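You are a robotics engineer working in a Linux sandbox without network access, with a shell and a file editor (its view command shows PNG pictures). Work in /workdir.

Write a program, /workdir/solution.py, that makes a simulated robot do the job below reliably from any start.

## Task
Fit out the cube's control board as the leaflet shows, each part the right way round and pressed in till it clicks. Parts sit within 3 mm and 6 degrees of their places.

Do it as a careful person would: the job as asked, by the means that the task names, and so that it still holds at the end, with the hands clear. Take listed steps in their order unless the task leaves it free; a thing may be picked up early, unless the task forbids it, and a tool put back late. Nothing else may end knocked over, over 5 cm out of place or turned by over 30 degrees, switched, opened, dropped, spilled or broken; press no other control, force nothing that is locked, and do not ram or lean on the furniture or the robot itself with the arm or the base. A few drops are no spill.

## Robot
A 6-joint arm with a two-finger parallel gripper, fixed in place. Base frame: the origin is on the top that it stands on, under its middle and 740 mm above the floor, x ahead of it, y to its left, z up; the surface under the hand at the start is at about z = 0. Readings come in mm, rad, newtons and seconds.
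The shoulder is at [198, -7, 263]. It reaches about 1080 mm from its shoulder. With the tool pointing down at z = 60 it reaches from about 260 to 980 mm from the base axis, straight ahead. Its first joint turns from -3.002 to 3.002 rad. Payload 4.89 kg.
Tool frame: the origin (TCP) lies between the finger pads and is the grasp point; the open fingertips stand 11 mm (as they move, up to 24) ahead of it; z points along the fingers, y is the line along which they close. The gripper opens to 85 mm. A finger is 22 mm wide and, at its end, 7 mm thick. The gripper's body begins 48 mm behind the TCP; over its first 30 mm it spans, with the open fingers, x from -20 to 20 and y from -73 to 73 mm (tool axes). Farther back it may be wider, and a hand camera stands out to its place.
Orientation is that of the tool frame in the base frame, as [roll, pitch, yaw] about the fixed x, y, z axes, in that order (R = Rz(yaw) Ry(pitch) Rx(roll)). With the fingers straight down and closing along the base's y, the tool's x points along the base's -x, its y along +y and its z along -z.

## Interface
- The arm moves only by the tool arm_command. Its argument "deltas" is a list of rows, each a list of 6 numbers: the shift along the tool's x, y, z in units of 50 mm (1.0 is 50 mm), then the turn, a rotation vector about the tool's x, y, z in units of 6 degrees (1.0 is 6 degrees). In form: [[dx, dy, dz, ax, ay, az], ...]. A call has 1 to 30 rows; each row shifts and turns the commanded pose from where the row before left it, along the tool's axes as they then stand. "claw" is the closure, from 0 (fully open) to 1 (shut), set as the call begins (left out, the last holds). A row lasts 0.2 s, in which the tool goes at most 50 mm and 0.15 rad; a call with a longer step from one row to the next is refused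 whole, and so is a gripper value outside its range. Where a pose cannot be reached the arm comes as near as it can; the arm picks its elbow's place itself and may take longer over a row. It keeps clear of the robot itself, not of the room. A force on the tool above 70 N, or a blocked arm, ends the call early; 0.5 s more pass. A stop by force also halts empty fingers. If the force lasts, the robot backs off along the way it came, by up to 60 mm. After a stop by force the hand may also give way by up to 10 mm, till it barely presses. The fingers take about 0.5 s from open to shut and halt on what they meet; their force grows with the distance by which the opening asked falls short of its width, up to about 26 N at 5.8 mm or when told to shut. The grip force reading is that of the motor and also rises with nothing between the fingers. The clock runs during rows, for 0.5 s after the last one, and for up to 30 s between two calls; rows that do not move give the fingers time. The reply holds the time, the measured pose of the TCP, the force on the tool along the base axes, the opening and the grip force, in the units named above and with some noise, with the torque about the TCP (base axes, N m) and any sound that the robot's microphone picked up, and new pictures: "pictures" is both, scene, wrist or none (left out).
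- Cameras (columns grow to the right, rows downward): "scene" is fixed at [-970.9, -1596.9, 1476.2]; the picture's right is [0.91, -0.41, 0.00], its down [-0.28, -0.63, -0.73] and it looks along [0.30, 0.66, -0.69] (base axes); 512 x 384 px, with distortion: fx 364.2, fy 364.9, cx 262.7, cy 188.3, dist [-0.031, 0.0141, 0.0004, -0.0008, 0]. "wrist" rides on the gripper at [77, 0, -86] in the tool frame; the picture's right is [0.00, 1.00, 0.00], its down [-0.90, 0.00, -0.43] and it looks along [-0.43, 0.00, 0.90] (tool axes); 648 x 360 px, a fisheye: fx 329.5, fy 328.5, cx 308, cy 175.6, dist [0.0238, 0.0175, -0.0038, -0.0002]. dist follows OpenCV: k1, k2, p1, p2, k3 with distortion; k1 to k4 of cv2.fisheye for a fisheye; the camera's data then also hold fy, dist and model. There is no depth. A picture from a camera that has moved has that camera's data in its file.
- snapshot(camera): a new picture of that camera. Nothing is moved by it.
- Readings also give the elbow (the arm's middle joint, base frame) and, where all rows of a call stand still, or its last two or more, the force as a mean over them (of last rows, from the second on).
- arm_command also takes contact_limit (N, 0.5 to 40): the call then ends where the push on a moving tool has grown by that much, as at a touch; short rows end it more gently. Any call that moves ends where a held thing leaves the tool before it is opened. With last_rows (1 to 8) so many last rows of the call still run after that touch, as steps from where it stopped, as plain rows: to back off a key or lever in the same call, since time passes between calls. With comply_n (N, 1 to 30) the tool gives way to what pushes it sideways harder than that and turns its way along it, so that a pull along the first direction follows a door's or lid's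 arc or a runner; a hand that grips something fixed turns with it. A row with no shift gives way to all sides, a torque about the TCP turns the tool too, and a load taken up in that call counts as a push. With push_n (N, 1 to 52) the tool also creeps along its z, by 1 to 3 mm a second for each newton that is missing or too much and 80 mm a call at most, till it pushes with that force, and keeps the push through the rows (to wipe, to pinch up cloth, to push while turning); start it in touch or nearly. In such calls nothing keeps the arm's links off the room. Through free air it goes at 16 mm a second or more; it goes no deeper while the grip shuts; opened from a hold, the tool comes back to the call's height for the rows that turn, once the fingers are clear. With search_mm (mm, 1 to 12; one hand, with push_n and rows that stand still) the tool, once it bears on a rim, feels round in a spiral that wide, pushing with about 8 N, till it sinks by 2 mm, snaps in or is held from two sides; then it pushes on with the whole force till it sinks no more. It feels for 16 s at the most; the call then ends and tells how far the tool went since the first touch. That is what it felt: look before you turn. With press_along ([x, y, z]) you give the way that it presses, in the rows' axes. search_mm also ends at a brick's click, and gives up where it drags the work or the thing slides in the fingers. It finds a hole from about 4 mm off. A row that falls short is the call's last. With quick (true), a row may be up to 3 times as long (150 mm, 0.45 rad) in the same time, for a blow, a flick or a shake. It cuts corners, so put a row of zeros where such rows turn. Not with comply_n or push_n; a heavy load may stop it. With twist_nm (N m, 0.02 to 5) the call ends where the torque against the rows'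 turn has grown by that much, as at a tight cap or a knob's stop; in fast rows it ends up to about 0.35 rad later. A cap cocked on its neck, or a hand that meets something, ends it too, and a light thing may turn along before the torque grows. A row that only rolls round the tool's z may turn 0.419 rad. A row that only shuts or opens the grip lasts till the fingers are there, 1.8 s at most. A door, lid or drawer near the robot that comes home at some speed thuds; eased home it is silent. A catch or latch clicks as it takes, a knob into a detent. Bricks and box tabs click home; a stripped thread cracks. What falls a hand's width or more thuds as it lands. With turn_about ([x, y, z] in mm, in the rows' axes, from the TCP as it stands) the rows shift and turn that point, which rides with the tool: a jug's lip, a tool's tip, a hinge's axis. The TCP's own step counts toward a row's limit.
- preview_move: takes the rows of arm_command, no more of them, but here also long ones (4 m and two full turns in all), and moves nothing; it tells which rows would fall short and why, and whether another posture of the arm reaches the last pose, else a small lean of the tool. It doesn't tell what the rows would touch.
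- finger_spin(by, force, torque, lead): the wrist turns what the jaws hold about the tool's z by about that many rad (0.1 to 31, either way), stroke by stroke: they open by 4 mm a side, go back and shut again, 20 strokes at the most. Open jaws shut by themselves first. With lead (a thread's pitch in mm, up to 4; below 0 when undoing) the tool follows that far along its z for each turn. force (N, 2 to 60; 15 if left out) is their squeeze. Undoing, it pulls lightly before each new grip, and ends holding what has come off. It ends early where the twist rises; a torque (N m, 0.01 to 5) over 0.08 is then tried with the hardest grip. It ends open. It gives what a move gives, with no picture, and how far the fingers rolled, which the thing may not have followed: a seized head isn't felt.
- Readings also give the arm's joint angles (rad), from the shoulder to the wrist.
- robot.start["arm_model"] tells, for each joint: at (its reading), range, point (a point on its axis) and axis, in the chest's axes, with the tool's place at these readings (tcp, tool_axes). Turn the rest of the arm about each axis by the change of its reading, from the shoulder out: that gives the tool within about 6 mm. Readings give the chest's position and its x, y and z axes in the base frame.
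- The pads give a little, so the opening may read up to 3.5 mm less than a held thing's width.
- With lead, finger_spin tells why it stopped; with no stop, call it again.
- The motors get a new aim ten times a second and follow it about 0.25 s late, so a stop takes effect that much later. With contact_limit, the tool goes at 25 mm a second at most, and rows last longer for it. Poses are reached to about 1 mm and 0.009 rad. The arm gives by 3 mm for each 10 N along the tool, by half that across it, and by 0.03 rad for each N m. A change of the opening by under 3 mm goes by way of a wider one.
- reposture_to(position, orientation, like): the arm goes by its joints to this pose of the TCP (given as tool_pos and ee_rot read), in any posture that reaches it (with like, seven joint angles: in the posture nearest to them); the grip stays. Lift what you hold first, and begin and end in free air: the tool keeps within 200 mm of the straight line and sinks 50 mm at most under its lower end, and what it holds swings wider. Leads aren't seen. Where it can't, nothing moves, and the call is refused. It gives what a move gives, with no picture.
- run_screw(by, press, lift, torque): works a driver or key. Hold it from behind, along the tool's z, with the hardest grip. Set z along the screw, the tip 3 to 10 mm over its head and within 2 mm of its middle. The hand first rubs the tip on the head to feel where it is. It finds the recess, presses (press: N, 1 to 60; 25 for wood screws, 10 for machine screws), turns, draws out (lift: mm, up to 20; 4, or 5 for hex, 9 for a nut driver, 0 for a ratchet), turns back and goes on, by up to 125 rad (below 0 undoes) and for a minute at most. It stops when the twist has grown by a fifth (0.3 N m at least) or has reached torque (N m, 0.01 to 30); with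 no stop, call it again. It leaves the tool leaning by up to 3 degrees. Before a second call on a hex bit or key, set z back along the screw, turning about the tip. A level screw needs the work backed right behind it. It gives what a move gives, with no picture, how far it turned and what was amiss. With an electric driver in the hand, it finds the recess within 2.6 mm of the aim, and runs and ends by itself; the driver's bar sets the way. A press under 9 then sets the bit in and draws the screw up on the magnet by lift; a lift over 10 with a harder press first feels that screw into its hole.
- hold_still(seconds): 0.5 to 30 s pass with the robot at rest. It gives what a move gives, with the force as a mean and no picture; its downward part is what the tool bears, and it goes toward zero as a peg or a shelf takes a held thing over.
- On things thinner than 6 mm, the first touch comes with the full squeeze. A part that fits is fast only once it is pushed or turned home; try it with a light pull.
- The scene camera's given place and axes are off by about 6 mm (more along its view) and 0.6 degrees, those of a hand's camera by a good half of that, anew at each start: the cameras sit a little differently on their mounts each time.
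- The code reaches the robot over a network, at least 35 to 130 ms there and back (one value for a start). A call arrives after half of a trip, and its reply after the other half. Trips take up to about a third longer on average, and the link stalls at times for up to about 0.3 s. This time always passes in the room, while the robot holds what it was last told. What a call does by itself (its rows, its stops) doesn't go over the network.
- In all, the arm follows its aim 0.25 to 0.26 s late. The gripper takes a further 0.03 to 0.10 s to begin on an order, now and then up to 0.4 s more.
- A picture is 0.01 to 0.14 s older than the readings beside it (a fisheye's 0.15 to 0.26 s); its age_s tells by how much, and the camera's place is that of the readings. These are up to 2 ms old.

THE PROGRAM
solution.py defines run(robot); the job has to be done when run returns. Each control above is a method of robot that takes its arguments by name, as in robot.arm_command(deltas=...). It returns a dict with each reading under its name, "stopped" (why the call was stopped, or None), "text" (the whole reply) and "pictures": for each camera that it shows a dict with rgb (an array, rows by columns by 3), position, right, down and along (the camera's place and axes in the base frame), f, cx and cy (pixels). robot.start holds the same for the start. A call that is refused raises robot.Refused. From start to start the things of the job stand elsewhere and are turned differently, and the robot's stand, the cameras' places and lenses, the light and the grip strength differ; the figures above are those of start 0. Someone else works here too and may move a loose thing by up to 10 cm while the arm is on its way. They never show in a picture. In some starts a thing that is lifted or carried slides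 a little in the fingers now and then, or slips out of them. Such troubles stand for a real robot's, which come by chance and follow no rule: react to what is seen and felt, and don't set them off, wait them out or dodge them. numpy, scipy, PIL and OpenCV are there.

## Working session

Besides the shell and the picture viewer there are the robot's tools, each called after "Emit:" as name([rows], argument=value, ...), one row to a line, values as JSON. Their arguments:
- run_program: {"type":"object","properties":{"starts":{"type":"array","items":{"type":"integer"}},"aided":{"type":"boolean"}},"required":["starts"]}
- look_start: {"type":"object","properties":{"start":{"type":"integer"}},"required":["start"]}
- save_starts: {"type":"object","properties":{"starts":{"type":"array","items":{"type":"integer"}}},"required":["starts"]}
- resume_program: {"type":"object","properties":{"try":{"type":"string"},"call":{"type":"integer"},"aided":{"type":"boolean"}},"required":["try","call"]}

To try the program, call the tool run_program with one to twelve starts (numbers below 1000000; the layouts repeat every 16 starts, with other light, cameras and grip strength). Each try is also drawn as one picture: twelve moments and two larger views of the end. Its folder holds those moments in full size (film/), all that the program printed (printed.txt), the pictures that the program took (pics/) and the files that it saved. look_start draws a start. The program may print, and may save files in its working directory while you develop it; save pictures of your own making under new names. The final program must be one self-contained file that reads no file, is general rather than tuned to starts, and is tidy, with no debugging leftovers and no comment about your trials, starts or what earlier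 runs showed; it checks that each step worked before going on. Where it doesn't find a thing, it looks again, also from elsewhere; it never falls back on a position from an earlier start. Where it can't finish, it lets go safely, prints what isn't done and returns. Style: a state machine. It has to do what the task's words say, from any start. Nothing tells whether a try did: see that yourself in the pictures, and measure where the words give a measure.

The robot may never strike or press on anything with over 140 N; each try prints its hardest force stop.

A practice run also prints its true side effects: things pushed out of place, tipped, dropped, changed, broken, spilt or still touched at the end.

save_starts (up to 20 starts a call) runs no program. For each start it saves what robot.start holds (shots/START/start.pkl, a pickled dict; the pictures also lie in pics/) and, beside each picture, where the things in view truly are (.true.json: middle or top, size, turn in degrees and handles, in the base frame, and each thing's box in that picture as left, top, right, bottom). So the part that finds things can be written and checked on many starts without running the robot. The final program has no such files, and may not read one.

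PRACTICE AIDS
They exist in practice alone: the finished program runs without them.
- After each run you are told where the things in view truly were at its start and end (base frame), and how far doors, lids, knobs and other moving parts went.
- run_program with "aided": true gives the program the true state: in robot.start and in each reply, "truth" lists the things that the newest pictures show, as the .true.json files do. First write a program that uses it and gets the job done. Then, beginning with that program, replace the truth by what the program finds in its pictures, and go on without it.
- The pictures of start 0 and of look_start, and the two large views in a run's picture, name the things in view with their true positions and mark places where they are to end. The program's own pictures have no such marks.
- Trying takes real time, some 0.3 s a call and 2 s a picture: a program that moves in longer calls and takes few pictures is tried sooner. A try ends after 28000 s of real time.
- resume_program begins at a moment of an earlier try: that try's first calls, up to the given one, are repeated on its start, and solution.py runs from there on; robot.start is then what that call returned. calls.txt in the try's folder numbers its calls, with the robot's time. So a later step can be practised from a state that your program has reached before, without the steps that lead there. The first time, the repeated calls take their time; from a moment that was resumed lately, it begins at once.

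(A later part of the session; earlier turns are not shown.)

```bash
cd /workdir; cat src/60_room.py src/70_grasps.py
```

```text
# ------------------------------------------------------------------------------- keeping clear

CLEAR_HEIGHT, ABOVE_LEAFLET = 52., 290.
TIGHT, ROOMY = 7., 24.  # the least and the wanted room between the arm and itself, the leaflet or the wall
FLIPS = (1, -1)
Access = namedtuple('Access', 'cost tool flip opening way')  # way: shifts of the tool, from free air down to none
NO_ACCESS = Access(np.inf, None, None, None, None)


def hand_directions(leans, step):
    """Tool orientations all round the vertical, upright and leaning to all sides."""
    tilts = [np.eye(4)] + [turned('z', side) @ turned('x', lean) @ turned('z', -side) for lean in leans for side in range(0, 360, 45)]
    return np.array([tilt @ turned('z', yaw) @ POINTING_DOWN for tilt in tilts for yaw in range(0, 360, step)])


class Room:
    """The free space in a scene, and the ways through it for an arm that now has these joint angles."""

    def __init__(self, scene, joints, without=None, tight=TIGHT):
        self.scene, self.joints, self.tight = scene, joints, tight
        self.floor = ABOVE_LEAFLET if scene.leaflet is None else CLEAR_HEIGHT
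        self.things = [thing for thing in scene.things(without) if thing[0] not in (BOARD, LEAFLET)]
        if scene.board is not None:
            self.things += [(Shape(*BOARD.solids[:2]), scene.board, 0)]
            self.things += [(place.kind.socket, scene.socket_pose(place), 0) for place in PLACES]
        self.middles = np.reshape([apply(pose, shape.middle) for shape, pose, _ in self.things], (-1, 3))
        self.radii = np.array([shape.radius + doubt for shape, _, doubt in self.things])

    def arm_gaps(self, joints, hand):
        """For each posture, the least room to the robot itself, the table, the leaflet and the wall."""
        centres, hand = link_centres(joints), apply_each(tool_pose(joints), hand)
        points, radii = np.hstack([centres, hand]), np.r_[LINK_RADII, np.zeros(hand.shape[1])]
        gaps = TABLE_SIZE[1] / 2 - 10 - apply(inverse(self.scene.table), points)[..., 1]
        if self.scene.leaflet is not None:
            gaps = np.minimum(gaps, LEAFLET.gaps(apply(inverse(self.scene.leaflet), points)) - 3)
        return np.min([self_gaps(joints, hand), (gaps - radii).min(1), (centres[..., 2] - LINK_RADII).min(1) - 25], 0)

    def things_gap(self, points, radii, reach=5.):
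        """The least room between balls and the things on the table, as far as it is less than reach."""
        low = points[:, 2] - radii < CLEAR_HEIGHT
        points, radii, least = points[low], radii[low], reach
        near = cdist(self.middles, points) < self.radii[:, None] + radii + reach
        for index in np.flatnonzero(near.any(1)):
            (shape, pose, doubt), these = self.things[index], near[index]
            least = min(least, (shape.gaps(apply(inverse(pose), points[these])) - radii[these]).min() - doubt)
        return least

    def pose_costs(self, tools, flip, opening, slack=0.):
        """How awkward each tool pose is for the arm; infinite where it can't be taken."""
        joints, costs = joints_for(tools, flip), np.full(tools.shape[:-2], np.inf)
        usable = within_range(joints)
        if usable.any():
            joints = joints[usable]
            gaps = slack + np.concatenate([self.arm_gaps(joints[i:i + 200], hand_outline(opening)) for i in range(0, len(joints), 200)])
            spare = np.minimum(joints - JOINT_LOW, JOINT_HIGH - joints).min(1)
            costs[usable] = (np.where(gaps < self.tight, np.inf, (np.maximum(ROOMY - gaps, 0) / 6) ** 2) + np.maximum(1 - spare / .08, 0)
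                             + (lean_of(tools[usable]) / 42) ** 2 + .3 * (flip < 0) + (flip * self.joints[4] < 0))
        return costs

    def access(self, tool, flip, width, plays, level, load=None, straight=3.):
        """How the hand gets to a pose by a thing of this width that rests on this level, opened by one of plays."""
        points, radii = hand_balls(width)
        points = apply(tool, points)
        if (points[:, 2] - radii).min() < -.3:
            return NO_ACCESS
        free = abs(points[:, 2] - level - 1) > 1.4
        shut_gap, options = self.things_gap(points[free], radii[free]), []
        for play in plays if shut_gap > 1 else ():
            points, radii = hand_balls(min(width + play, 85))
            points = apply(tool, points)
            free = abs(points[:, 2] - level - 1) > 1.4
            gap = min(shut_gap, self.things_gap(points[free], radii[free]))
            if gap > 1:
                options.append(((1.6 / gap) ** 2 + .6 * (plays[0] / play - 1), min(width + play, 85)))
            if gap == shut_gap:
                break
        if not options:
            return NO_ACCESS
        cost, opening = min(options)
        points, radii = hand_balls(opening)
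        if load is not None:
            points, radii = np.vstack([points, load]), np.r_[radii, np.zeros(len(load))]
        rise, first = max(CLEAR_HEIGHT - level, 12) * UP, straight * UP
        aside = unit((.2 * unit(tool[:3, 3]) - tool[:3, 2]) * (1, 1, 0))
        for out in (0, 45, 100):
            way = [rise + out * aside, first + out * aside, first, 0 * UP] if out else [rise, first, 0 * UP]
            tools = np.array([shifted(*shift) @ tool for a, b in zip(way, way[1:]) for shift in np.linspace(a, b, 4)])
            awkward = self.pose_costs(tools, flip, opening).max()
            if awkward < np.inf and (not out or min(self.things_gap(apply(pose, points), radii) for pose in tools[1:-4]) > .8):
                return Access(cost + awkward + out / 50, tool, flip, opening, way)
        return NO_ACCESS

    def stretch(self, start, end, hand):
        """The tool poses of a direct move between two postures, or None if it isn't free."""
        count = int(max(length(np.subtract(*tool_pose([start, end])[:, :3, 3])) / 40, abs(end - start).sum() / .14)) + 2
        postures = np.linspace(start, end, count)
        options = [postures]
        if start[4] * end[4] > 0:
            tools = tool_pose(postures)
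            tools[:, :3, 3] = np.linspace(tools[0, :3, 3], tools[-1, :3, 3], count)
            level = joints_for(tools, np.sign(start[4]))
            if within_range(level[1:-1]).all() and abs(np.diff(level, axis=0)).max() < .25:
                options.insert(0, level)
        elif not np.allclose(np.delete(start, 4), np.delete(end, 4)):
            return None
        for postures in options:
            tools, gaps = tool_pose(postures), self.arm_gaps(postures, hand)
            heights = apply_each(tools, hand)[..., 2].min(1)
            if gaps.min() > min(ROOMY, gaps[0], gaps[-1]) - 1 and heights.min() > min(self.floor, heights[0], heights[-1]) - 4:
                return list(tools)

    def stopovers(self, start, goal):
        """Postures to go by: above both ends, nearer to the open table, and those where the wrist can bend over."""
        hub = (SHOULDER + 480 * unit((apply(self.scene.table, (0, -100, 0)) - SHOULDER) * (1, 1, 0))) * (1, 1, 0)
        for joints in (start, goal):
            tool, flip = tool_pose(joints), np.sign(joints[4])
            for share, rise in ((0, 20), (0, 70), (0, 150), (0, 290), (.3, 15), (.4, 110), (1, 50), (1, 260)):
                pose = shifted(*share * (hub - tool[:3, 3]) * (1, 1, 0) + rise * UP) @ tool
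                yield joints_for(pose, flip)
                yield np.r_[joints_for(shifted(*pose[:3, 3]) @ POINTING_DOWN, flip)[:5], joints[5]]
            for swing in (0, -.4, .4):
                base = joints_for(shifted(*hub) @ POINTING_DOWN, 1)[0] + swing
                yield np.array([base, 0, 1.9, 1.9 - np.pi / 2, .5 * flip, (start[5] + goal[5]) / 2])

    def elbow_room(self, points):
        """How far points on the table are from the things, the leaflet, the robot's stand and the table's edge."""
        scene = self.scene
        edge = (TABLE_SIZE / 2 - abs(apply(inverse(scene.table), points)[..., :2])).min(-1)
        tall = np.minimum(STAND.gaps(points + 70 * UP), LEAFLET.gaps(apply(inverse(scene.leaflet), points)))
        return np.min([edge / 2, tall / 2] + [shape.gaps(apply(inverse(pose), points)) for shape, pose, _ in self.things], 0)

    def clutter_between(self, places):
        """For each two places, how much of the straight way between them doesn't lead over bare table."""
        cells = square(self.scene.table[:3, 3], 750, 10, 5)
        cluttered, ways = self.elbow_room(cells) < 22, np.linspace(places[:, None], places, 40)
        column, row, _ = np.moveaxis(np.clip((ways - cells[0, 0]) / 10 + .5, 0, len(cells) - 1).astype(int), -1, 0)
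        return cluttered[row, column].mean(0) * length(places[:, None] - places)

    def bypasses(self, joints):
        """Postures like this one over the bare table round it."""
        tool = tool_pose(joints)
        tools = np.array([shifted(*far * turned('z', side)[:3, 0]) @ tool for far in (70, 130, 230) for side in range(0, 360, 30)])
        return joints_for(tools[self.elbow_room(tools[:, :3, 3] * (1, 1, 0)) > 25], np.sign(joints[4]))

    def route(self, goal, hand, laden=False):
        """The tool poses of the shortest free way to a posture, or None. A load is kept over bare table where that can be."""
        stops = [*self.stopovers(self.joints, goal), *(self.bypasses(goal) if laden else ())]
        stops = np.array([joints for joints in stops if within_range(joints)] + [goal])
        stops = stops[(self.arm_gaps(stops, hand) > ROOMY - 6) & (apply_each(tool_pose(stops), hand)[..., 2].min(1) > self.floor - 3)]
        nodes = np.vstack([self.joints, goal, stops])
        places, ways = tool_pose(nodes)[:, :3, 3], {}
        efforts = cdist(nodes, nodes, 'cityblock') + cdist(places, places) / 300 + .1 + (self.clutter_between(places) / 30 if laden else 0)
        queue = [(0, 0, 0, 0)]
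        while queue and 1 not in ways:
            _, spent, node, before = heapq.heappop(queue)
            tools = None if node in ways else self.stretch(nodes[before], nodes[node], hand)
            if tools:
                ways[node] = ways[before] + tools[1:] if node else []
                for other in set(range(len(nodes))) - set(ways):
                    total = spent + efforts[node, other]
                    heapq.heappush(queue, (total + min(efforts[other] + efforts[1]), total, other, node))
        return ways.get(1)

    def route_to_best(self, tools, costs, hand):
        """The way to the cheapest of these tool poses that can be reached, or None."""
        costs = np.where(apply_each(tools, hand)[..., 2].min(1) < self.floor, np.inf, costs)
        tools, costs = tools[costs < np.inf], costs[costs < np.inf]
        joints = np.vstack([joints_for(tools, flip) for flip in FLIPS])
        costs = np.concatenate([costs + self.pose_costs(tools, flip, 85, -8) for flip in FLIPS])
        costs += np.nan_to_num(abs(joints - self.joints).sum(1)) / 8
        for index in np.argsort(costs)[:6]:
            route = self.route(joints[index], hand) if costs[index] < np.inf else None
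            if route:
                return route

    def close_views(self, point, radius, distance, earlier=()):
        """Tool poses that show what is round a point from a slant, with costs; best from other sides than earlier."""
        sight = turned('y', -30)[:3, 2]
        tools = np.vstack([shifted(*point) @ hand_directions((20, 40, 60), 20) @ shifted(*-CAMERA[:3, 3] - far * distance * sight)
                           for far in (1, 1.25, 1.6)])
        lines = (tools @ CAMERA)[:, :3, 3] - point
        ways = lines / length(lines)[:, None]
        costs = 4 * (length(lines) / distance - 1) + ((np.degrees(np.arcsin(ways[:, 2])) - 56) / 20) ** 2
        for picture in earlier:
            costs += 3 * np.exp(-(length(ways - unit(picture.eye - point)) / .5) ** 2)
        shares = np.linspace(.1, .9, 12)
        passed = point + lines[:, None] * shares[:, None]
        hidden = np.minimum(STAND.gaps(passed), LEAFLET.gaps(apply(inverse(self.scene.leaflet), passed))) / (radius * (1 - shares) + 3)
        return tools, np.where((hidden.min(1) < .1) | (ways[:, 2] < .45), np.inf, costs + 8 * np.maximum(1 - hidden.min(1), 0))


# ------------------------------------------------------------------------------ choosing grasps

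Grasp = namedtuple('Grasp', 'cost tool width height')  # tool: in the part's frame; height: of the pads over its rest
Plan = namedtuple('Plan', 'cost grasp pick drop')
NO_PLAN = Plan(np.inf, None, None, None)
PICK_PLAYS, DROP_PLAYS = (14, 8, 5), (7, 4)
PAD_HALF_WIDTH = 11.


@functools.lru_cache(maxsize=None)
def grasps_for(kind, up):
    """The grasps of a part that has this direction of its own upward: a list for each direction of the hand."""
    up, low, high = unit(np.array(up)), kind.shape.low[0], kind.shape.high[0]
    centre, groups = (low + high) / 2, []
    rest = (kind.shape.corners @ up).min()
    top = (kind.shape.corners[0] @ up).max() - rest
    heights, offsets = np.meshgrid(np.arange(2.5, top - 2, 2) if top > 7.5 else [0.], np.arange(-24, 24.1), indexing='ij')
    for axis, side, lean in itertools.product((0, 1), (1, -1), range(-60, 61, 5)):
        closing = side * np.eye(3)[axis]
        if abs(closing @ up) > (.1 if kind.body.round and abs(up[2]) < .5 else .75):
            continue
        half = (high - low) / 2 * (UP if kind.body.round else 1 - abs(closing))
        face = surface_points(Solid(None, False, -half, half), 1.)
        normal = unit(up - closing * (closing @ up))
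        across = np.cross(normal, closing)
        axes = np.c_[across, closing, -normal] @ turned('y', lean)[:3, :3]
        width = round(high[axis] - low[axis], 1)
        dip = PAD_HALF_WIDTH * abs(axes[:, 0] @ up) + (width / 2 + 11) * abs(closing @ up)
        tips = ((rest + heights + dip - centre @ up) / (normal @ up))[..., None] * normal + offsets[..., None] * across
        on_pad = (face - tips[..., None, :]) @ axes
        inside = np.minimum(PAD_HALF_WIDTH - abs(on_pad[..., 0]), -on_pad[..., 2])
        bite, shares = inside.max(-1), (inside > 0) / np.maximum((inside > 0).sum(-1, keepdims=True), 1)
        middle = shares @ face
        spread = shares @ np.square(face).sum(1) - np.square(middle).sum(-1)
        costs = 9 / np.maximum(bite, .1) ** 2 + 6 / (spread + .1) + (length((middle + centre)[..., :2]) / (2 + length(half[:2]) / 4)) ** 2
        costs += np.where(bite > 2.4, .5 / (1 + heights) + (offsets / 30) ** 2, np.inf)
        group = []
        for i, best in enumerate(costs.argmin(1)):
            for j in best + np.array((0, -2, 2, -4, 4) if top <= 7.5 else (0, -3, 3, -7, 7)):
                if 0 <= j < costs.shape[1] and costs[i, j] < 6:
                    tool = shifted(*centre + tips[i, j] - fingertip(width) * axes[:, 2])
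                    tool[:3, :3] = axes
                    group.append(Grasp(costs[i, j], tool, width, heights[i, j]))
        if group:
            groups.append(sorted(group, key=lambda grasp: grasp.cost))
    return groups


def grasps_at(kind, pose):
    return grasps_for(kind, tuple(pose[2, :3].round(2)))


class Site:
    """The poses that a part may have at one spot, each with its cost, and how the hand gets at them."""

    def __init__(self, room, kind, poses, plays, extras=0., straight=4.):
        self.room, self.kind, self.poses, self.plays, self.straight = room, kind, np.array(poses), plays, straight
        self.extras = extras + np.zeros(len(poses))
        self.estimates, self.accesses = {}, {}

    def estimate(self, groups, flip):
        """Roughly the least cost for each pose and each direction of the hand."""
        if (id(groups), flip) not in self.estimates:
            tools = self.poses[:, None] @ np.array([group[0].tool for group in groups])
            width = min(group[0].width for group in groups)
            self.estimates[id(groups), flip] = self.room.pose_costs(tools, flip, width, 8) + self.extras[:, None]
        return self.estimates[id(groups), flip]

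    def access(self, grasp, flip, estimates=None):
        if (id(grasp), flip) not in self.accesses:
            best, load = NO_ACCESS, apply(inverse(grasp.tool), self.kind.points)
            if estimates is None:
                estimates = self.room.pose_costs(self.poses @ grasp.tool, flip, grasp.width) + self.extras
            for index in np.argsort(estimates):
                if estimates[index] + .2 < best.cost:
                    pose = self.poses[index]
                    level = apply(pose, self.kind.shape.corners)[..., 2].min()
                    access = self.room.access(pose @ grasp.tool, flip, grasp.width, self.plays, level, load, self.straight)
                    best = min(best, access._replace(cost=access.cost + self.extras[index]), key=lambda option: option.cost)
            self.accesses[id(grasp), flip] = best
        return self.accesses[id(grasp), flip]


def lying_site(room, kind, pose):
    turns = kind.turns if kind.body.round and abs(pose[2, 2]) > .99 else kind.turns[:1]
    return Site(room, kind, [pose @ turn for turn in turns[:3]], PICK_PLAYS)


def socket_site(room, place):
    """The part pushed home in its socket or, where the fingers have no room for that, most of the way."""
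    kind, seated = place.kind, room.scene.seated_pose(place)
    shorts, extras = ((3,), (0,)) if kind.stiff else ((0, 3), (0, 1.5))
    poses = [shifted(z=short) @ seated @ turn for short in shorts for turn in kind.turns]
    return Site(room, kind, poses, DROP_PLAYS, np.repeat(extras, len(kind.turns)), kind.travel + 2)


def best_transfer(source, target, limit=np.inf):
    """The cheapest plan to take a part from one site to another in one grasp."""
    groups, best, options = grasps_at(source.kind, source.poses[0]), NO_PLAN, []
    for flip in FLIPS if groups else ():
        here, there = source.estimate(groups, flip), target.estimate(groups, flip)
        options += [(here[:, i].min() + there[:, i].min() + grasp.cost, grasp, flip, here[:, i], there[:, i])
                    for i in np.flatnonzero(here.min(0) + there.min(0) < limit) for grasp in groups[i]]
    for estimate, grasp, flip, here, there in sorted(options, key=lambda option: option[0]):
        if estimate + .4 > min(best.cost, limit):
            break
        known, its = (source, here) if len(source.accesses) > len(target.accesses) else (target, there)
        if estimate - its.min() + known.access(grasp, flip, its).cost < min(best.cost, limit):
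            pick, drop = source.access(grasp, flip, here), target.access(grasp, flip, there)
            best = min(best, Plan(grasp.cost + pick.cost + drop.cost, grasp, pick, drop), key=lambda plan: plan.cost)
    return best


def free_spots(room, near, count):
    """Points of the bare table where a part can be set down and taken up again with ease."""
    points = square(room.scene.table[:3, 3], 720, 20, 8).reshape(-1, 3)
    costs = (55 / np.maximum(room.elbow_room(points), 1)) ** 2 + length(points - near) / 600
    costs += ((length(points[:, :2] - SHOULDER[:2]) - 540) / 200) ** 2
    spots = []
    for _ in range(count):
        spots.append(points[costs.argmin()] * (1, 1, 0))
        costs[length(points - spots[-1]) < 110] = np.inf
    return spots


def lifting_cost(room, kind, pose):
    site = lying_site(room, kind, pose)
    return best_transfer(site, site).cost


def laid_out(spots, rests):
    return [flat_pose(*spot[:2], yaw) @ rest for spot in spots for rest in rests for yaw in range(0, 360, 30)]


def plan_transfer(room, part, place):
    """A plan for the part, and whether it ends in the socket or only where a better grasp can be had."""
    def is_same(rest):
        return any((rest @ turn)[2, :3] @ part.pose[2, :3] > .98 for turn in kind.turns)

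    def is_better(rest):
        return rest[2, 2] > part.pose[2, 2] + .3

    if part.wedged:
        return plan_levering(room, part), False
    kind = part.kind
    source, socket = lying_site(room, kind, part.pose), socket_site(room, place)
    direct = best_transfer(source, socket)
    if direct.cost < 4.5 or lifting_cost(room, kind, part.pose) == np.inf:
        return direct, True
    rests = [rest for rest in kind.rests if not (kind.top_heavy and abs(rest[2, 2]) > .9)]
    rests += [kind.resting(turned('x', 10) @ rest) for rest in rests if .2 < rest[2, 2] < .35]  # from there it settles
    spots, best, least = free_spots(room, (part.middle + socket.poses[0, :3, 3]) / 2, 3), None, direct.cost - 2
    righted = Site(room, kind, laid_out(spots[:1], [rest for rest in rests if is_better(rest)]), PICK_PLAYS)
    for rest in sorted(rests, key=lambda rest: -rest[2, 2] - .25 * is_same(rest)):
        for pose in laid_out(spots, [rest]):
            stage = lying_site(room, kind, pose)
            onward = min(best_transfer(stage, socket, least - 1).cost, 60 - 10 * rest[2, 2] if is_better(rest) else np.inf)
            if min(onward, least) > 80 and len(righted.poses):
                onward = 80 + best_transfer(stage, righted, least - 81).cost
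            plan = best_transfer(source, stage, least - onward) if onward < least else NO_PLAN
            if plan.cost + onward < least:
                best, least = plan, plan.cost + onward
        if least < (16 if is_better(rest) else np.inf):
            break
    return (best, False) if best else (direct, True)


def plan_set_down(room, kind, grasp):
    """The access to a free spot where the held part can be laid down as nearly as possible the way it is held."""
    held = tool_pose(room.joints) @ inverse(grasp.tool)
    rests = [rest @ turn for rest in kind.rests for turn in kind.turns[:2]]
    poses = laid_out(free_spots(room, held[:3, 3], 3), rests)
    extras = np.array([3. * (kind.top_heavy and abs(pose[2, 2]) > .9) + 1 - pose[2, 2] for pose in poses])
    site = Site(room, kind, poses + [shifted(z=4) @ pose for pose in poses], DROP_PLAYS, np.r_[extras, extras + 3])
    return site.access(grasp, np.sign(room.joints[4]))


def pointing_at(room, point):
    """Poses of the shut hand whose lowest spot is at a point, as (cost, tool, flip), the cheapest first."""
    tools = hand_directions((15, 30, 45, 60), 30)
    corners = apply_each(tools, np.array([(x, y, fingertip(0)) for x in (-PAD_HALF_WIDTH, PAD_HALF_WIDTH) for y in (-7.5, 7.5)]))
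    lowest = corners[..., 2:] < corners[..., 2:].min(1, keepdims=True) + .01
    tools[:, :3, 3] = point - (corners * lowest).sum(1) / lowest.sum(1)
    options = []
    for flip in FLIPS:
        travel = np.nan_to_num(abs(joints_for(tools, flip) - room.joints).sum(1)) / 8
        options += zip(room.pose_costs(tools, flip, 0) + travel, tools, [flip] * len(tools))
    return sorted((option for option in options if option[0] < np.inf), key=lambda option: option[0])


def plan_press(room, place):
    """The access for the shut fingertips to the crown of a part in its socket."""
    kind, seated, best = place.kind, room.scene.seated_pose(place), NO_ACCESS
    crown = apply(seated, kind.crown)
    taller = [solid for solid in kind.shape.solids if solid.high[2] > kind.crown[2] + .5]
    for cost, tool, flip in pointing_at(room, crown):
        if cost < best.cost and not (taller and Shape(*taller).gaps(apply(inverse(seated) @ tool, hand_balls(0)[0])).min() < 1.5):
            access = room.access(tool, flip, 0, (.1,), crown[2])
            best = min(best, access._replace(cost=max(access.cost, cost)), key=lambda option: option.cost)
    return best


def plan_levering(room, part):
    """A plan that tips a part over its foot, along the holder's pockets and as far as there is room; best toward the holder's middle."""
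    foot, holder = apply(part.pose, 3 * UP), room.scene.holder
    inward, angles = -np.sign(apply(inverse(holder), foot)[0]) * holder[:3, 1], np.radians(np.arange(-85, 86, 10))
    poses = np.array([twisted(foot + 4 * abs(angle) * UP, angle * inward) @ shifted(*-foot) @ part.pose for angle in angles])
    tipped = Site(room, part.kind, poses, DROP_PLAYS, 25 * abs(poses[:, 2, 2] - .1) + 4 * (angles < 0))
    return best_transfer(lying_site(room, part.kind, part.pose), tipped)


def possible_nudges(room, part, random):
    """Random accesses for the shut fingertips beside a part, each with a direction and how far it can push that way."""
    def free_travel(points, radii, way, least, most):
        return next((far for far in range(0, most, 2) if room.things_gap(points + (far + 2) * way, radii) < least), most)

    points, (hand, radii) = apply(part.pose, part.kind.points), hand_balls(0)
    level, top = points[:, 2].min(), points[:, 2].max()
    core, no_room = part.middle + (points - part.middle) * (.6, .6, 1) + 2 * UP, np.zeros(len(points))  # its corners swerve
    least = min(room.things_gap(core, no_room), 1) - 1
    ways = [(way, free_travel(core, no_room, way, least, 60)) for way in (turned('z', side)[:3, 0] for side in range(0, 360, 10))]
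    ways, hands = [(way, far) for way, far in ways if far > 3], pointing_at(room, part.middle)
    for _ in range(8000 if ways and hands else 0):
        (way, far), (_, tool, flip) = ways[random.integers(len(ways))], hands[int(len(hands) * random.random() ** 2)]
        aside, height = random.normal(0, part.kind.shape.radius / 3), random.uniform(level + 1.5, max(top - 2, level + 1.5))
        tool = shifted(*aside * np.cross(way, UP) + (height - part.middle[2]) * UP) @ tool
        balls = apply(tool, hand)
        back, low = 0, balls[balls[:, 2] < top + 3]
        while (gap := min(part.gap(low).min(), part.gap(low + 5 * UP).min())) < 1.5:
            back, low = back + 2 - gap, low - (2 - gap) * way
        if back > 4 and (far := free_travel(balls - (back + 2) * way, radii, way, 1, far + 4) - 4) > 3:
            access, end = (room.access(shifted(*ahead * way) @ tool, flip, 0, (.1,), level) for ahead in (-back, far + 2 - back))
            if access.cost + end.cost < np.inf:
                yield access._replace(cost=access.cost + (aside / 4) ** 2 + (height - level) / 4), way, far


def plan_nudge(room, part, random):
    """The access for the shut fingertips beside a part, and the shift that pushes it to where it has more room."""
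    options = []
    for access, way, most in itertools.islice(possible_nudges(room, part, random), 40):
        for far in {min(most, far) for far in (16, 36, 60)}:
            middle = part.middle + far * way
            cramped = abs(length((middle - SHOULDER)[:2]) - 500) / 2 - 2 * min(room.elbow_room(middle + 5 * UP), 40) - far / 2
            options.append((cramped + access.cost + random.normal(0, 3), access, (far + 2) * way))
    tried = []
    for _, access, push in sorted(options, key=lambda option: option[0]):
        if len(tried) < 14 and all(length(push - other) > 5 for _, other in tried):
            tried.append((access, push))
            if lifting_cost(room, part.kind, shifted(*push) @ part.pose) < 8:
                return access, push
    return tried[0] if tried else (NO_ACCESS, None)
```

```bash
cd /workdir; cat src/50_finding.py
```

```text
# ------------------------------------------------------------------------------ finding things

Place = namedtuple('Place', 'kind x y')
PLACES = [Place(kind, *place) for kind in KINDS for place in kind.places]


@dataclass(eq=False)
class Part:
    """A loose part as it was seen: how far its pose may be off, how well it fitted and what area it explained."""
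    kind: Kind
    pose: np.ndarray
    doubt: float = 0.
    quality: float = 1.
    area: float = 0.
    jammed: bool = False  # in a socket
    wedged: bool = False  # in the holder

    @property
    def middle(self):
        return apply(self.pose, self.kind.shape.middle)

    def gap(self, point):
        return self.kind.shape.gaps(apply(inverse(self.pose), point))


class Scene:
    """What is known about where things are."""

    def __init__(self):
        self.table = self.board = self.holder = self.leaflet = None
        self.loose, self.false_leads, self.filled = [], [], set()

    def socket_pose(self, place, board=None):
        return (self.board if board is None else board) @ shifted(place.x, place.y, BOARD_TOP)

    def seated_pose(self, place):
        return self.socket_pose(place) @ shifted(z=place.kind.seat)

    def things(self, without=None):
        """Shape, pose and doubt of everything on the table."""
        things = [(BOARD, self.board, 0), (HOLDER, self.holder, .3), (LEAFLET, self.leaflet, 4)]
        things += [(part.kind.shape, part.pose, part.doubt) for part in self.loose if part is not without]
        things += [(place.kind.shape, self.seated_pose(place), .3) for place in self.filled if place is not without]
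        return [thing for thing in things if thing[1] is not None]

    def on_table(self, points, margin=0.):
        inside = (abs(apply(inverse(self.table), points)[..., :2]) < TABLE_SIZE / 2 - margin).all(-1)
        return inside & (STAND.gaps(points * (1, 1, 0) + 10 * UP) > 0)

    def in_sight(self, picture, points):
        """Whether a picture shows these points of the table from well above, with no leaflet before them."""
        lines = picture.eye - points
        seen = picture.shows(points) & self.on_table(points, -10) & (lines[..., 2] > .55 * length(lines))
        if self.leaflet is not None:
            eye, ends = apply(inverse(self.leaflet), picture.eye), apply(inverse(self.leaflet), points)
            crossing = eye + (ends - eye) * eye[1] / (eye[1] - ends[..., 1:2])
            seen &= (eye[1] * ends[..., 1] > 0) | (LEAFLET.gaps(crossing) > 12)
        return seen

    def room_round(self, part):
        return min([40] + [other.gap(part.middle) for other in self.loose if other is not part])

    def vacant(self, kind):
        return [place for place in PLACES if place.kind is kind and place not in self.filled]

    def missing(self, kind):
        return max(len(self.vacant(kind)) - sum(part.kind is kind for part in self.loose), 0)

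    def beside(self, pose, shape, point):
        """How far a point lies outside the outline of the board or the holder."""
        return np.inf if pose is None else (abs(apply(inverse(pose), point)[:2]) - shape.high[0, :2]).max()

    def on_board(self, point, margin=0.):
        return self.beside(self.board, BOARD, point) < margin

    def lies_free(self, found, part):
        """Whether a part was clearly found on the bare table, with nothing that it could lean on."""
        points = apply(found.pose, part.kind.points)
        return found.quality > .35 and points[:, 2].min() < 1 and all(
            shape.gaps(apply(inverse(pose), points)).min() > 1.5 for shape, pose, _ in self.things(part) if shape is not LEAFLET)

    def socket_holding(self, part):
        """The vacant place in whose socket a part stands, if there is one."""
        for place in self.vacant(part.kind):
            depth = part.pose[2, 3] - self.seated_pose(place)[2, 3]
            if depth < part.kind.travel - 1.5 and same_pose(part.kind, part.pose, shifted(z=depth) @ self.seated_pose(place), 2.5, 12):
                return place

    def levels(self, point):
        """The heights of the surfaces that a part near this point may rest on."""
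        levels, covered = [], False
        for pose, shape, tops in ((self.holder, HOLDER, [HOLDER_TOP]), (self.board, BOARD, [BOARD_TOP, BOARD_TOP + 8])):
            outside = self.beside(pose, shape, point)
            levels += tops * int(outside < 8)
            covered |= outside < -12
        return levels if covered else [0.] + levels

    def explained(self, patch, without=None):
        """How well each pixel of a patch fits the table or one of the known things."""
        result = patch.like('table')
        for shape, pose, doubt in self.things(without):
            offset = patch.axes @ (apply(pose, shape.middle) - patch.eye)
            if length(offset[:2]) > 1.42 * (patch.slopes[-1] * offset[2] + shape.radius):
                continue
            faces, depth = patch.render(shape, pose)
            solids = np.where(patch.eye[2] + depth * patch.rays[..., 2] > -3, faces // 3, -1)
            spread = np.ones((int(2 * (doubt + 1) / patch.step + 2 * patch.softness) | 1,) * 2)
            if shape not in (BOARD, HOLDER, LEAFLET):
                result = np.maximum(result, cv2.dilate((solids >= 0).astype(F32), spread) * F32(.7))
                continue
            for paint in {solid.paint for solid in shape.solids}:
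                painted = np.array([solid.paint == paint for solid in shape.solids] + [False], F32)
                like = patch.like_board() if paint == 'green' else patch.like(paint)
                result = np.maximum(result, cv2.dilate(painted[solids], spread) * like)
        return result


def best_placement(evidence, points, rectangles, yaws):
    """Where a pattern of rectangles (value, width, depth, x, y) best fits a map, and how well (1 at most)."""
    step = points[0, 1, 0] - points[0, 0, 0]
    reach = int(max(np.hypot(abs(x) + w / 2, abs(y) + d / 2) for _, w, d, x, y in rectangles) / step) + 1
    along = np.arange(-reach, reach + 1) * step
    pattern = np.zeros((len(along),) * 2, F32)
    for value, width, depth, x, y in rectangles:
        cover = np.outer(*(np.clip((size / 2 - abs(along - at)) / step + .5, 0, 1) for size, at in ((depth, y), (width, x))))
        pattern += cover * (value - pattern)
    best = (-1, None)
    for yaw in yaws:
        kernel = cv2.warpAffine(pattern, cv2.getRotationMatrix2D((reach, reach), -float(yaw), 1), pattern.shape)
        _, score, _, (column, row) = cv2.minMaxLoc(cv2.filter2D(evidence.astype(F32), -1, kernel, borderType=cv2.BORDER_CONSTANT))
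        if score > best[0]:
            best = (score, flat_pose(*points[row, column, :2], yaw))
    return best[1], best[0] / abs(pattern).sum()


def square(middle, reach, step, z):
    return grid(*(np.arange(-reach, reach + 1, step) + at for at in middle[:2]), z)


def find_table(data):
    """The table's pose in a picture of the fixed camera, with its y axis toward the wall."""
    points = square((0, 0), 1600, 10, 0)
    seen = (points - data['position']) @ np.c_[data['right'], data['down'], data['along']]
    slopes = seen[..., :2] / np.maximum(seen[..., 2:], 1)
    stretch = np.polyval([data['dist'][1], data['dist'][0], 1], length(slopes) ** 2)[..., None]
    pixels = slopes * stretch * (data['f'], data['fy']) + (data['cx'], data['cy'])
    colours = cv2.remap(blur(data['rgb'], .8), pixels.astype(F32), None, cv2.INTER_LINEAR) + 3.
    blueness = np.log(colours[..., 2] / colours[..., 0])
    blue = np.clip((blueness - .04) / .14, 0, 1) * (blueness < 1.1) * (colours[..., 1] > colours[..., 0])
    pose, score = best_placement(blue, points, [(-1, *TABLE_SIZE + 120, 0, 0), (1, *TABLE_SIZE, 0, 0)], range(180))
    if score > .3:
        return pose @ turned('z', 0 if pose[:3, 1] @ pose[:3, 3] > 0 else 180)


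BOARD_PATTERN = [(-1, 330, 210, 0, 0), (1, 290, 170, 0, 0)] + [
    (-2, *(high - low)[:2] + 1, *(high + low)[:2] / 2) for low, high in zip(BOARD.low[2:], BOARD.high[2:])]


def find_board(picture, near=None):
    """The board's rough pose in one picture, by its green and the pattern of its sockets, and how well it fits."""
    def search(points, yaws):
        colours, valid = picture.sample(points)
        red, blue, _ = shade_of(colours)
        return best_placement((2 * np.clip(-np.maximum(red, blue) / .1, 0, 1) - 1) * valid, points, BOARD_PATTERN, yaws)

    if near is None:
        near = search(square(picture.eye, 600, 4, BOARD_TOP + 3), range(0, 360, 3))[0]
    return search(square(near[:3, 3], 230, 1.5, BOARD_TOP + 3), yaw_of(near) + np.arange(-3, 3.1, .5))


def table_map(scene, pictures, z, paint):
    """A map of the table at height z: -1 where a picture shows bare table, else how like the paint it looks."""
    points = square(scene.table[:3, 3], 730, 3, z)
    bare, painted, looks = np.zeros((3, *points.shape[:2]), F32)
    for picture in pictures:
        colours, valid = picture.sample(points)
        valid *= length(points - picture.eye) < 2 * picture.eye[2]
        bare = np.maximum(bare, likeness(colours, 'table') * valid)
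        painted += likeness(colours, paint) * valid
        looks += valid
    return np.where(bare > .5, -1, painted / np.maximum(looks, 1)) * scene.on_table(points, 15), points


def find_leaflet(scene, pictures):
    evidence, points = table_map(scene, pictures, 0, 'white')
    pattern = [(-1, 470, 125, 0, 37.5), (.4, 420, 180, 0, 90), (1.5, 420, 40, 0, 20)]
    pose, score = best_placement(evidence, points, pattern, yaw_of(scene.table) + np.arange(-40, 40.1))
    if score > .3:
        return pose @ LEAFLET_LEAN


def find_holder(scene, pictures):
    evidence, points = table_map(scene, pictures, HOLDER_TOP, 'tray')
    pose, score = best_placement(evidence, points, [(-.7, 148, 156, 0, 0), (1, 128, 136, 0, 0)], range(0, 180, 3))
    if score > .3:
        return pose


def misfit(shape, pose, patches):
    """How much of the patches' texture the shape leaves unexplained."""
    errors = [length(patch.image - patch.imitate(patch.render(shape, pose)[0])) for patch in patches]
    return sum((np.log1p((error / 12) ** 2) * patch.valid).sum() * patch.step ** 2 for error, patch in zip(errors, patches))


def fit_holder(rough, picture):
    """The holder's exact pose; its pockets tell which way round it is."""
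    patches = [Patch(picture, apply(rough, HOLDER.middle), HOLDER.radius + 10, .6)]
    poses = [refine(HOLDER, rough @ turned('z', yaw), patches, (9, 9, 0, 0, 0, 5), slacks=(3, 3, 2, 2, 1, .5, .5))
             for yaw in range(0, 360, 90)]
    return min(poses, key=lambda pose: misfit(HOLDER, pose, patches))


def landmark(scene, place, board):
    """What stands at a place of the board: the part if it is in, else its socket."""
    pose = scene.socket_pose(place, board)
    return (place.kind.shape, pose @ shifted(z=place.kind.seat)) if place in scene.filled else (place.kind.socket, pose)


def slide_on_green(picture, shape, pose):
    """The pose, up to 7 mm aside, in which a shape best matches what stands out from the board's green."""
    middle = apply(pose, shape.middle)
    patch = Patch(picture, middle, shape.radius + 9, .4)
    paints = np.array([PAINTS[solid.paint][0] for solid in shape.solids + BOARD.solids[:1]], F32)
    solids, reach, centre = patch.render(shape, pose)[0] // 3, 17, patch.size // 2
    pattern = blur((paints @ GREENNESS)[solids], patch.softness)[reach:-reach, reach:-reach]
    column, row = cv2.minMaxLoc(cv2.matchTemplate(patch.image @ GREENNESS, pattern, cv2.TM_CCOEFF_NORMED))[3]
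    return shifted(*patch.on_level(centre + row - reach, centre + column - reach, middle[2]) - middle) @ pose


def sight_landmarks(scene, picture, board, rough, most=19, hidden=None):
    """The nearest landmarks in view, as rows of (point on the board, pixel, how clearly it shows)."""
    rows, eye = [], picture.eye
    for shape, pose in sorted((landmark(scene, place, board) for place in PLACES), key=lambda mark: length(mark[1][:3, 3] - eye)):
        line = apply(pose, shape.middle) - eye
        covered = hidden and length(unit(line) - unit(hidden.middle - eye)) < (
            hidden.kind.shape.radius / length(hidden.middle - eye) + .6 * shape.radius / length(line))
        if len(rows) == most or covered or unit(line)[2] > (-.5 if len(rows) > 3 else -.35) or picture.shows(apply(pose, shape.corners)).mean() < .9:
            continue
        found = slide_on_green(picture, shape, pose) if rough else pose
        patch, axes = fine_patch(picture, shape, found), np.eye(4)
        axes[:3, :3] = patch.axes.T
        found = refine(shape, found, [patch], (4, 4, 0, 0, 0, 0), axes, (.8, .4, .2, .15))
        rows.append((*apply(inverse(board) @ pose, shape.middle), *picture.project(apply(found, shape.middle)),
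                     patch.clarity(shape, found)))
    return np.reshape(rows, (-1, 6))


LENS_PLAY = np.array([4, 4, 4, .5, .5, .5, .3, .4, .4, .05])


def solve_board(pictures, sightings, board, calibrate=False):
    """The board's pose that fits the sightings, and the share of them that agree. May set the lens too."""
    def errors(values):
        return np.vstack([picture.project(apply(flat_pose(*values[:3]), rows[:, :3]), values[3:] if calibrate else None) - rows[:, 3:5]
                          for picture, rows in zip(pictures, sightings)])

    lens = pictures[0].lens if calibrate else []
    values = least_squares(lambda v: np.r_[errors(v).ravel(), .5 * v[3:] / LENS_PLAY[:len(lens)]],
                           np.r_[board[:2, 3], yaw_of(board), lens], loss='soft_l1', f_scale=.4).x
    lens[:] = values[3:]
    agreeing = (length(errors(values)) < 1.8) & (np.vstack(sightings)[:, 5] > .6)
    return flat_pose(*values[:3]), agreeing.sum() / max(len(agreeing), 3)


def calibrate_lens(scene, pictures):
    """Sets the lens by close pictures of the board. Returns the board's exact pose, or None if they don't agree."""
    boards, lens, share = [find_board(picture, scene.board)[0] for picture in pictures], pictures[0].lens, 0
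    for _ in range(8):
        sightings = [sight_landmarks(scene, picture, board, rough=share < .9) for picture, board in zip(pictures, boards)]
        if sum(map(len, sightings)) < 12:
            break
        before = lens.copy()
        board, share = solve_board(pictures, sightings, boards[-1], calibrate=True)
        if share > .85 and abs(lens - before).max() < .1:
            return board
        boards = [board] * len(pictures)
    lens[:] = 0


def track_board(scene, picture, board, hidden=None, rough=False):
    """The exact pose of a board that is about here, or None if the picture doesn't show it so."""
    for roughly in (True, True, False) if rough else (False,):
        sightings = sight_landmarks(scene, picture, board, roughly, 19 if rough else 8, hidden)
        if len(sightings) < 2:
            return None
        board, share = solve_board([picture], [sightings], board)
    return board if share > .6 else None


class Evidence:
    """For each paint, how much each pixel of a patch speaks for it rather than for what is known to be there."""

    def __init__(self, patch, ground):
        self.patch, self.ground, self.maps = patch, ground, {}

    def map(self, paint):
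        if paint not in self.maps:
            self.maps[paint] = (self.patch.like(paint) - .8 * self.ground - .15) * self.patch.valid
        return self.maps[paint]

    def masks(self, shape, pose):
        solids = self.patch.render(shape, pose)[0] // 3
        return {paint: np.array([solid.paint == paint for solid in shape.solids] + [False], F32)[solids]
                for paint in {solid.paint for solid in shape.solids}}

    def judge(self, shape, pose):
        """The area (mm2) that the shape explains, and how well it fits, from below 0 to about 0.8."""
        masks = self.masks(shape, pose)
        inside = sum(masks.values())
        near, far = (cv2.dilate(inside, np.ones((int(3 * self.patch.softness + mm / self.patch.step) | 1,) * 2)) for mm in (1, 7))
        rim = (far - near) * self.patch.valid
        spill = (np.maximum(self.map(shape.solids[0].paint), 0) * rim).sum() / max(rim.sum(), 1)
        total = sum((mask * self.map(paint)).sum() for paint, mask in masks.items())
        return total * self.patch.step ** 2, total / max((inside * (self.patch.valid + 1) / 2).sum(), 1) - spill

    def slide(self, shape, pose):
        """The best score that the shape gets when slid about on its level, and the pose that gets it."""
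        masks = self.masks(shape, pose)
        left, top, width, height = cv2.boundingRect((sum(masks.values()) > 0).astype(np.uint8))
        scores = sum(cv2.matchTemplate(self.map(paint), mask[top:top + height, left:left + width], cv2.TM_CCORR)
                     for paint, mask in masks.items())
        _, score, _, (column, row) = cv2.minMaxLoc(scores)
        middle, centre = apply(pose, shape.middle), self.patch.size // 2
        pixel = np.clip((centre + row - top, centre + column - left), 0, self.patch.size - 1)
        return score, shifted(*self.patch.on_level(*pixel, middle[2]) - middle) @ pose


ON_LEVEL, ANYHOW = (4, 4, 0, 0, 0, 10), (4, 4, 3, 12, 12, 12)


def same_pose(kind, a, b, distance, degrees):
    apart = length(apply(a, kind.shape.middle) - apply(b, kind.shape.middle))
    if kind.body.round:
        return apart < distance and a[:3, 2] @ b[:3, 2] > np.cos(np.radians(degrees))
    return apart < distance and min(angle_between(a @ turn, b) for turn in kind.turns) < degrees


def doubt_from(picture, point):
    return (length(point - picture.eye) / 250) ** 2


def distinct(kind, poses, count, distance, degrees):
    kept = []
    for pose in poses:
        if len(kept) < count and not any(same_pose(kind, pose, other, distance, degrees) for other in kept):
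            kept.append(pose)
    return kept


def best_few(kind, trials, count):
    return distinct(kind, [pose for _, pose in sorted(trials, key=lambda trial: -trial[0])], count, 5, 35)


def guess_poses(scene, kind, picture, point, reach, count, without=None, fineness=18):
    """The best few different ways in which a part of this kind could rest on a level near a point."""
    patch = Patch(picture, point, kind.shape.radius + reach, kind.shape.radius / fineness)
    evidence, trials = Evidence(patch, scene.explained(patch, without)), []
    for level, rest in itertools.product(scene.levels(point), kind.rests):
        x, y, _ = patch.on_level(patch.size // 2, patch.size // 2, level + apply(rest, kind.shape.middle)[2])
        yaws = np.arange(0, 360 / len(kind.turns) if abs(rest[2, 2]) > .99 else 360, 270 / fineness)
        trials += [evidence.slide(kind.shape, shifted(x, y, level) @ turned('z', yaw) @ rest) for yaw in yaws]
    return best_few(kind, trials, count)


def guess_tumbled(scene, part, point, pictures, count):
    """The best few poses near a point, at any height and tilt, by pictures from several sides."""
    shape, trials = part.kind.shape, []
    patches = [Patch(picture, point, shape.radius + 14, shape.radius / 16) for picture in pictures]
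    evidences = [Evidence(patch, scene.explained(patch, part)) for patch in patches]
    eyes = np.array([patch.eye for patch in patches])
    for turn in Rotation.from_quat(np.random.default_rng(0).normal(size=(1000, 4))).as_rotvec():
        pose = twisted(point, turn) @ shifted(*-shape.middle)
        scores, poses = zip(*(evidence.slide(shape, pose) for evidence in evidences))
        rays = apply_each(np.array(poses), shape.middle[None]) - eyes[:, None]
        across = np.eye(3) - rays.swapaxes(1, 2) @ rays / length(rays)[..., None] ** 2
        middle = np.linalg.solve(across.sum(0) + 1e-3 * np.eye(3), (across @ eyes[..., None]).sum(0)[:, 0] + 1e-3 * point)
        agreement = np.maximum(1 - length((across @ (eyes - middle)[..., None])[..., 0]) / shape.radius, 0)
        trials.append((agreement @ scores, shifted(*middle - point) @ pose))
    return best_few(part.kind, trials, count)


def best_match(scene, kind, pictures, poses, without=None, play=ON_LEVEL):
    """Fits each of the poses to the pictures and returns the one that explains them best."""
    shape, middle = kind.shape, apply(poses[0], kind.shape.middle)
    patches = [Patch(picture, middle, shape.radius + 8, max(length(middle - picture.eye) / 750, shape.radius / 100))
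               for picture in pictures]
    evidences = [Evidence(patch, scene.explained(patch, without)) for patch in patches]
    matches = []
    for pose in poses:
        for _ in range(1 if play is ON_LEVEL else 3):
            pose = refine(shape, pose, patches, play)
        areas, qualities = zip(*(evidence.judge(shape, pose) for evidence in evidences))
        matches.append(Part(kind, pose, doubt_from(pictures[-1], middle), np.mean(qualities), np.mean(areas)))
    return max(matches, key=lambda match: match.area * (1 + .12 * min(match.pose[2, 2], 0)) - .6 * misfit(shape, match.pose, patches) / len(patches))


RELAY_PRINT = [(-.5, 18, 10, 0, 0), (1, 13.8, 2.6, 0, 2)] + [  # the maker's name, and under it four words
    (1, width, 2.6, x, -2.3) for width, x in ((3.6, -6.3), (2.2, -1.8), (3.6, 2.8), (2.4, 6.8))]


def relay_lead(pose, picture):
    """How much the print on an upright relay speaks for this pose rather than for the reverse."""
    points = square((0, 0), 12, .2, RELAY.crown[2])
    top = (abs(points[..., :2]) < (9, 6)).all(-1).astype(F32)
    colours, valid = picture.sample(apply(pose, points))
    ink = (colours - local_mean(colours, top, 14)).sum(-1) * top * valid
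    return np.subtract(*(best_placement(ink, points, RELAY_PRINT, [yaw])[1] for yaw in (0, 180)))


def regulator_lead(pose, picture):
    """How much the long and the short row of solder on an upright regulator speak for this pose rather than for the reverse."""
    patch, lead = fine_patch(picture, REGULATOR.shape, pose), 0
    faces, depth = patch.render(REGULATOR.shape, pose)
    x, y, _ = np.moveaxis(apply(inverse(pose), patch.eye + patch.rays * depth[..., None]), -1, 0)
    top = cv2.erode((faces == 2) * patch.valid, np.ones((int(2.5 / patch.step) | 1,) * 2))
    specks = length(patch.image - local_mean(patch.image, top * (abs(abs(x) - 9) > 1), 1.5 / patch.step))
    for side in (-1, 1):
        on_row, beside = (top * (low <= abs(x - 9 * side)) * (abs(x - 9 * side) < high) for low, high in ((0, .7), (1.5, 3)))
        middle, plain = ((specks * mask).sum() / (mask.sum() + 1) for mask in (on_row * (abs(y) < 11), beside))
        ends = on_row * (abs(abs(y) - 15) < 2.3)
        lead -= side * ((specks - (middle + plain) / 2) * ends).sum() * patch.step ** 2 * max(middle - plain, 0) / (middle ** 2 + 25)
    return lead


def locate_part(scene, part, pictures):
    """How a part really lies, by close pictures of where it is thought to be."""
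    kind = part.kind
    guesses = guess_poses(scene, kind, pictures[-1], part.middle, 12, 3, part)
    if len(pictures) > 1:
        guesses = guess_poses(scene, kind, pictures[-2], part.middle, 12, 2, part) + guesses
    found = best_match(scene, kind, pictures, distinct(kind, guesses, 5, 3, 20), part)
    found = best_match(scene, kind, pictures, [found.pose, found.pose @ turned('z', 180)], part)
    if len(pictures) > 1 and not scene.lies_free(found, part):
        guesses = guess_tumbled(scene, part, found.middle, pictures, 5) + [found.pose, part.pose]
        tumbled = best_match(scene, kind, pictures, distinct(kind, guesses, 7, 2, 12), part, ANYHOW)
        tumbled = best_match(scene, kind, pictures, [tumbled.pose, tumbled.pose @ turned('z', 180)], part, ANYHOW)
        if not same_pose(kind, tumbled.pose, found.pose, 1, 5):
            found = tumbled
    lead = {RELAY: relay_lead, REGULATOR: regulator_lead}.get(kind)
    if lead and found.pose[2, 2] > .8 and sum(lead(found.pose, picture) for picture in pictures) < 0:
        found.pose = found.pose @ turned('z', 180)
    found.pose = min((found.pose @ turn for turn in kind.turns), key=lambda pose: angle_between(pose, part.pose))
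    return found


def between_pads(kind, held):
    """A part's pose in the tool frame once the fingers have squared and centred it."""
    centre = apply(held, kind.shape.corners[0].mean(0))
    closing = unit(held[1, :3] * (1, 1, 0)) if kind.body.round else held[1, :3].round()
    return twisted(centre * (1, 0, 1), np.cross(held[:3, :3] @ closing, (0, 1, 0))) @ shifted(*-centre) @ held


def slide_in_hand(kind, held, picture):
    """How far a part has slid down in the fingers since it was held like this; it can't be seen from straight above."""
    pose = picture.tool @ held
    patches = [fine_patch(picture, kind.shape, pose)]
    slides = np.arange(0, 7.1, .5) if patches[0].axes[2, 2] > -.9 else [0]
    return min(slides, key=lambda slide: misfit(kind.shape, shifted(z=-slide) @ pose, patches) * (1 + .035 * slide))


def stands_in_socket(scene, place, picture):
    shape, expected = place.kind.shape, shifted(z=2) @ scene.seated_pose(place)
    patch = fine_patch(picture, shape, expected)
    pose = refine(shape, expected, [patch], (.5, .5, 2, 0, 0, 0))
    return misfit(shape, pose, [patch]) < misfit(place.kind.socket, scene.socket_pose(place), [patch])


def still_there(scene, part, picture, within):
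    """Whether a picture shows the part this near to where it was."""
    shape = part.kind.shape
    patch = Patch(picture, part.middle, shape.radius + 6, shape.radius / 25)
    evidence = Evidence(patch, scene.explained(patch, part))
    pose = evidence.slide(shape, part.pose)[1]
    return evidence.judge(shape, pose)[1] > -.1 and length(np.cross((pose - part.pose)[:3, 3], patch.axes[2])) < within


def recheck_parts(scene, picture, but=None):
    """Forgets the loose parts that a picture shows to be gone, and refits those that it shows better than before."""
    for part in list(scene.loose):
        kind, doubt = part.kind, doubt_from(picture, part.middle)
        if part is but or doubt > 4 or scene.in_sight(picture, apply(part.pose, kind.shape.corners[0])).mean() < .8:
            continue
        if doubt < .5 * part.doubt or not still_there(scene, part, picture, 2 + doubt + part.doubt):
            found = best_match(scene, kind, [picture], guess_poses(scene, kind, picture, part.middle, 8, 2, part, 12), part)
            part.pose, part.doubt, part.quality, part.area = found.pose, doubt, found.quality, found.area
        if part.quality < .2 or not scene.vacant(kind):
            scene.loose.remove(part)


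def spot_parts(scene, picture, lost=None):
    """Adds the parts that a picture shows where nothing was known to be. Anything strange may be the lost kind of part."""
    def matches(kind, looks, count):
        width = kind.shape.radius / 2.2 / patch.step
        density = blur(looks * strange, width)
        peaks = np.argwhere((density == cv2.dilate(density, np.ones((int(3 * width) | 1,) * 2))) & (density > .17))
        points = [patch.on_level(*peak, 10) for peak in sorted(peaks, key=lambda peak: -density[tuple(peak)])]
        points = [point for point in points if scene.in_sight(picture, point) and (kind is lost or not scene.on_board(point))]
        return [best_match(scene, kind, [picture], guess_poses(scene, kind, picture, point, 14, 2, fineness=10)) for point in points[:count]]

    def admit(part, least):
        rivals = [other for other in scene.loose if min(part.gap(other.middle), other.gap(part.middle)) < 2 + part.doubt]
        if part.quality > least and all(other.area < part.area for other in rivals):
            scene.loose = [other for other in scene.loose if other not in rivals] + [part]

    height = picture.eye[2]
    patch = Patch(picture, picture.eye * (1, 1, 0) + 10 * UP, 1.5 * height, height / 220)
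    strange = ((scene.explained(patch) < .4) * patch.valid).astype(np.uint8)
    _, blobs = cv2.connectedComponents(cv2.morphologyEx(strange, cv2.MORPH_OPEN, np.ones((3, 3))))
    sizes = np.bincount(blobs.ravel()) * patch.step ** 2
    strange = ((sizes > 90) & (sizes < 9000))[blobs] & (blobs > 0)
    found = []
    for kind in KINDS:
        found += matches(kind, np.maximum(patch.like(kind.body.paint), patch.like('charcoal') * (kind is DISPLAY)), 2 * len(scene.vacant(kind)))
    for part in sorted(found, key=lambda part: -part.area):
        admit(part, .3)
    if lost and scene.missing(lost) and height < 400:
        for part in matches(lost, np.max([patch.like(solid.paint) for solid in lost.shape.solids], 0), 3):
            if scene.missing(lost) and all(length(part.middle - point) > 15 for point in scene.false_leads):
                admit(part, .04)
```

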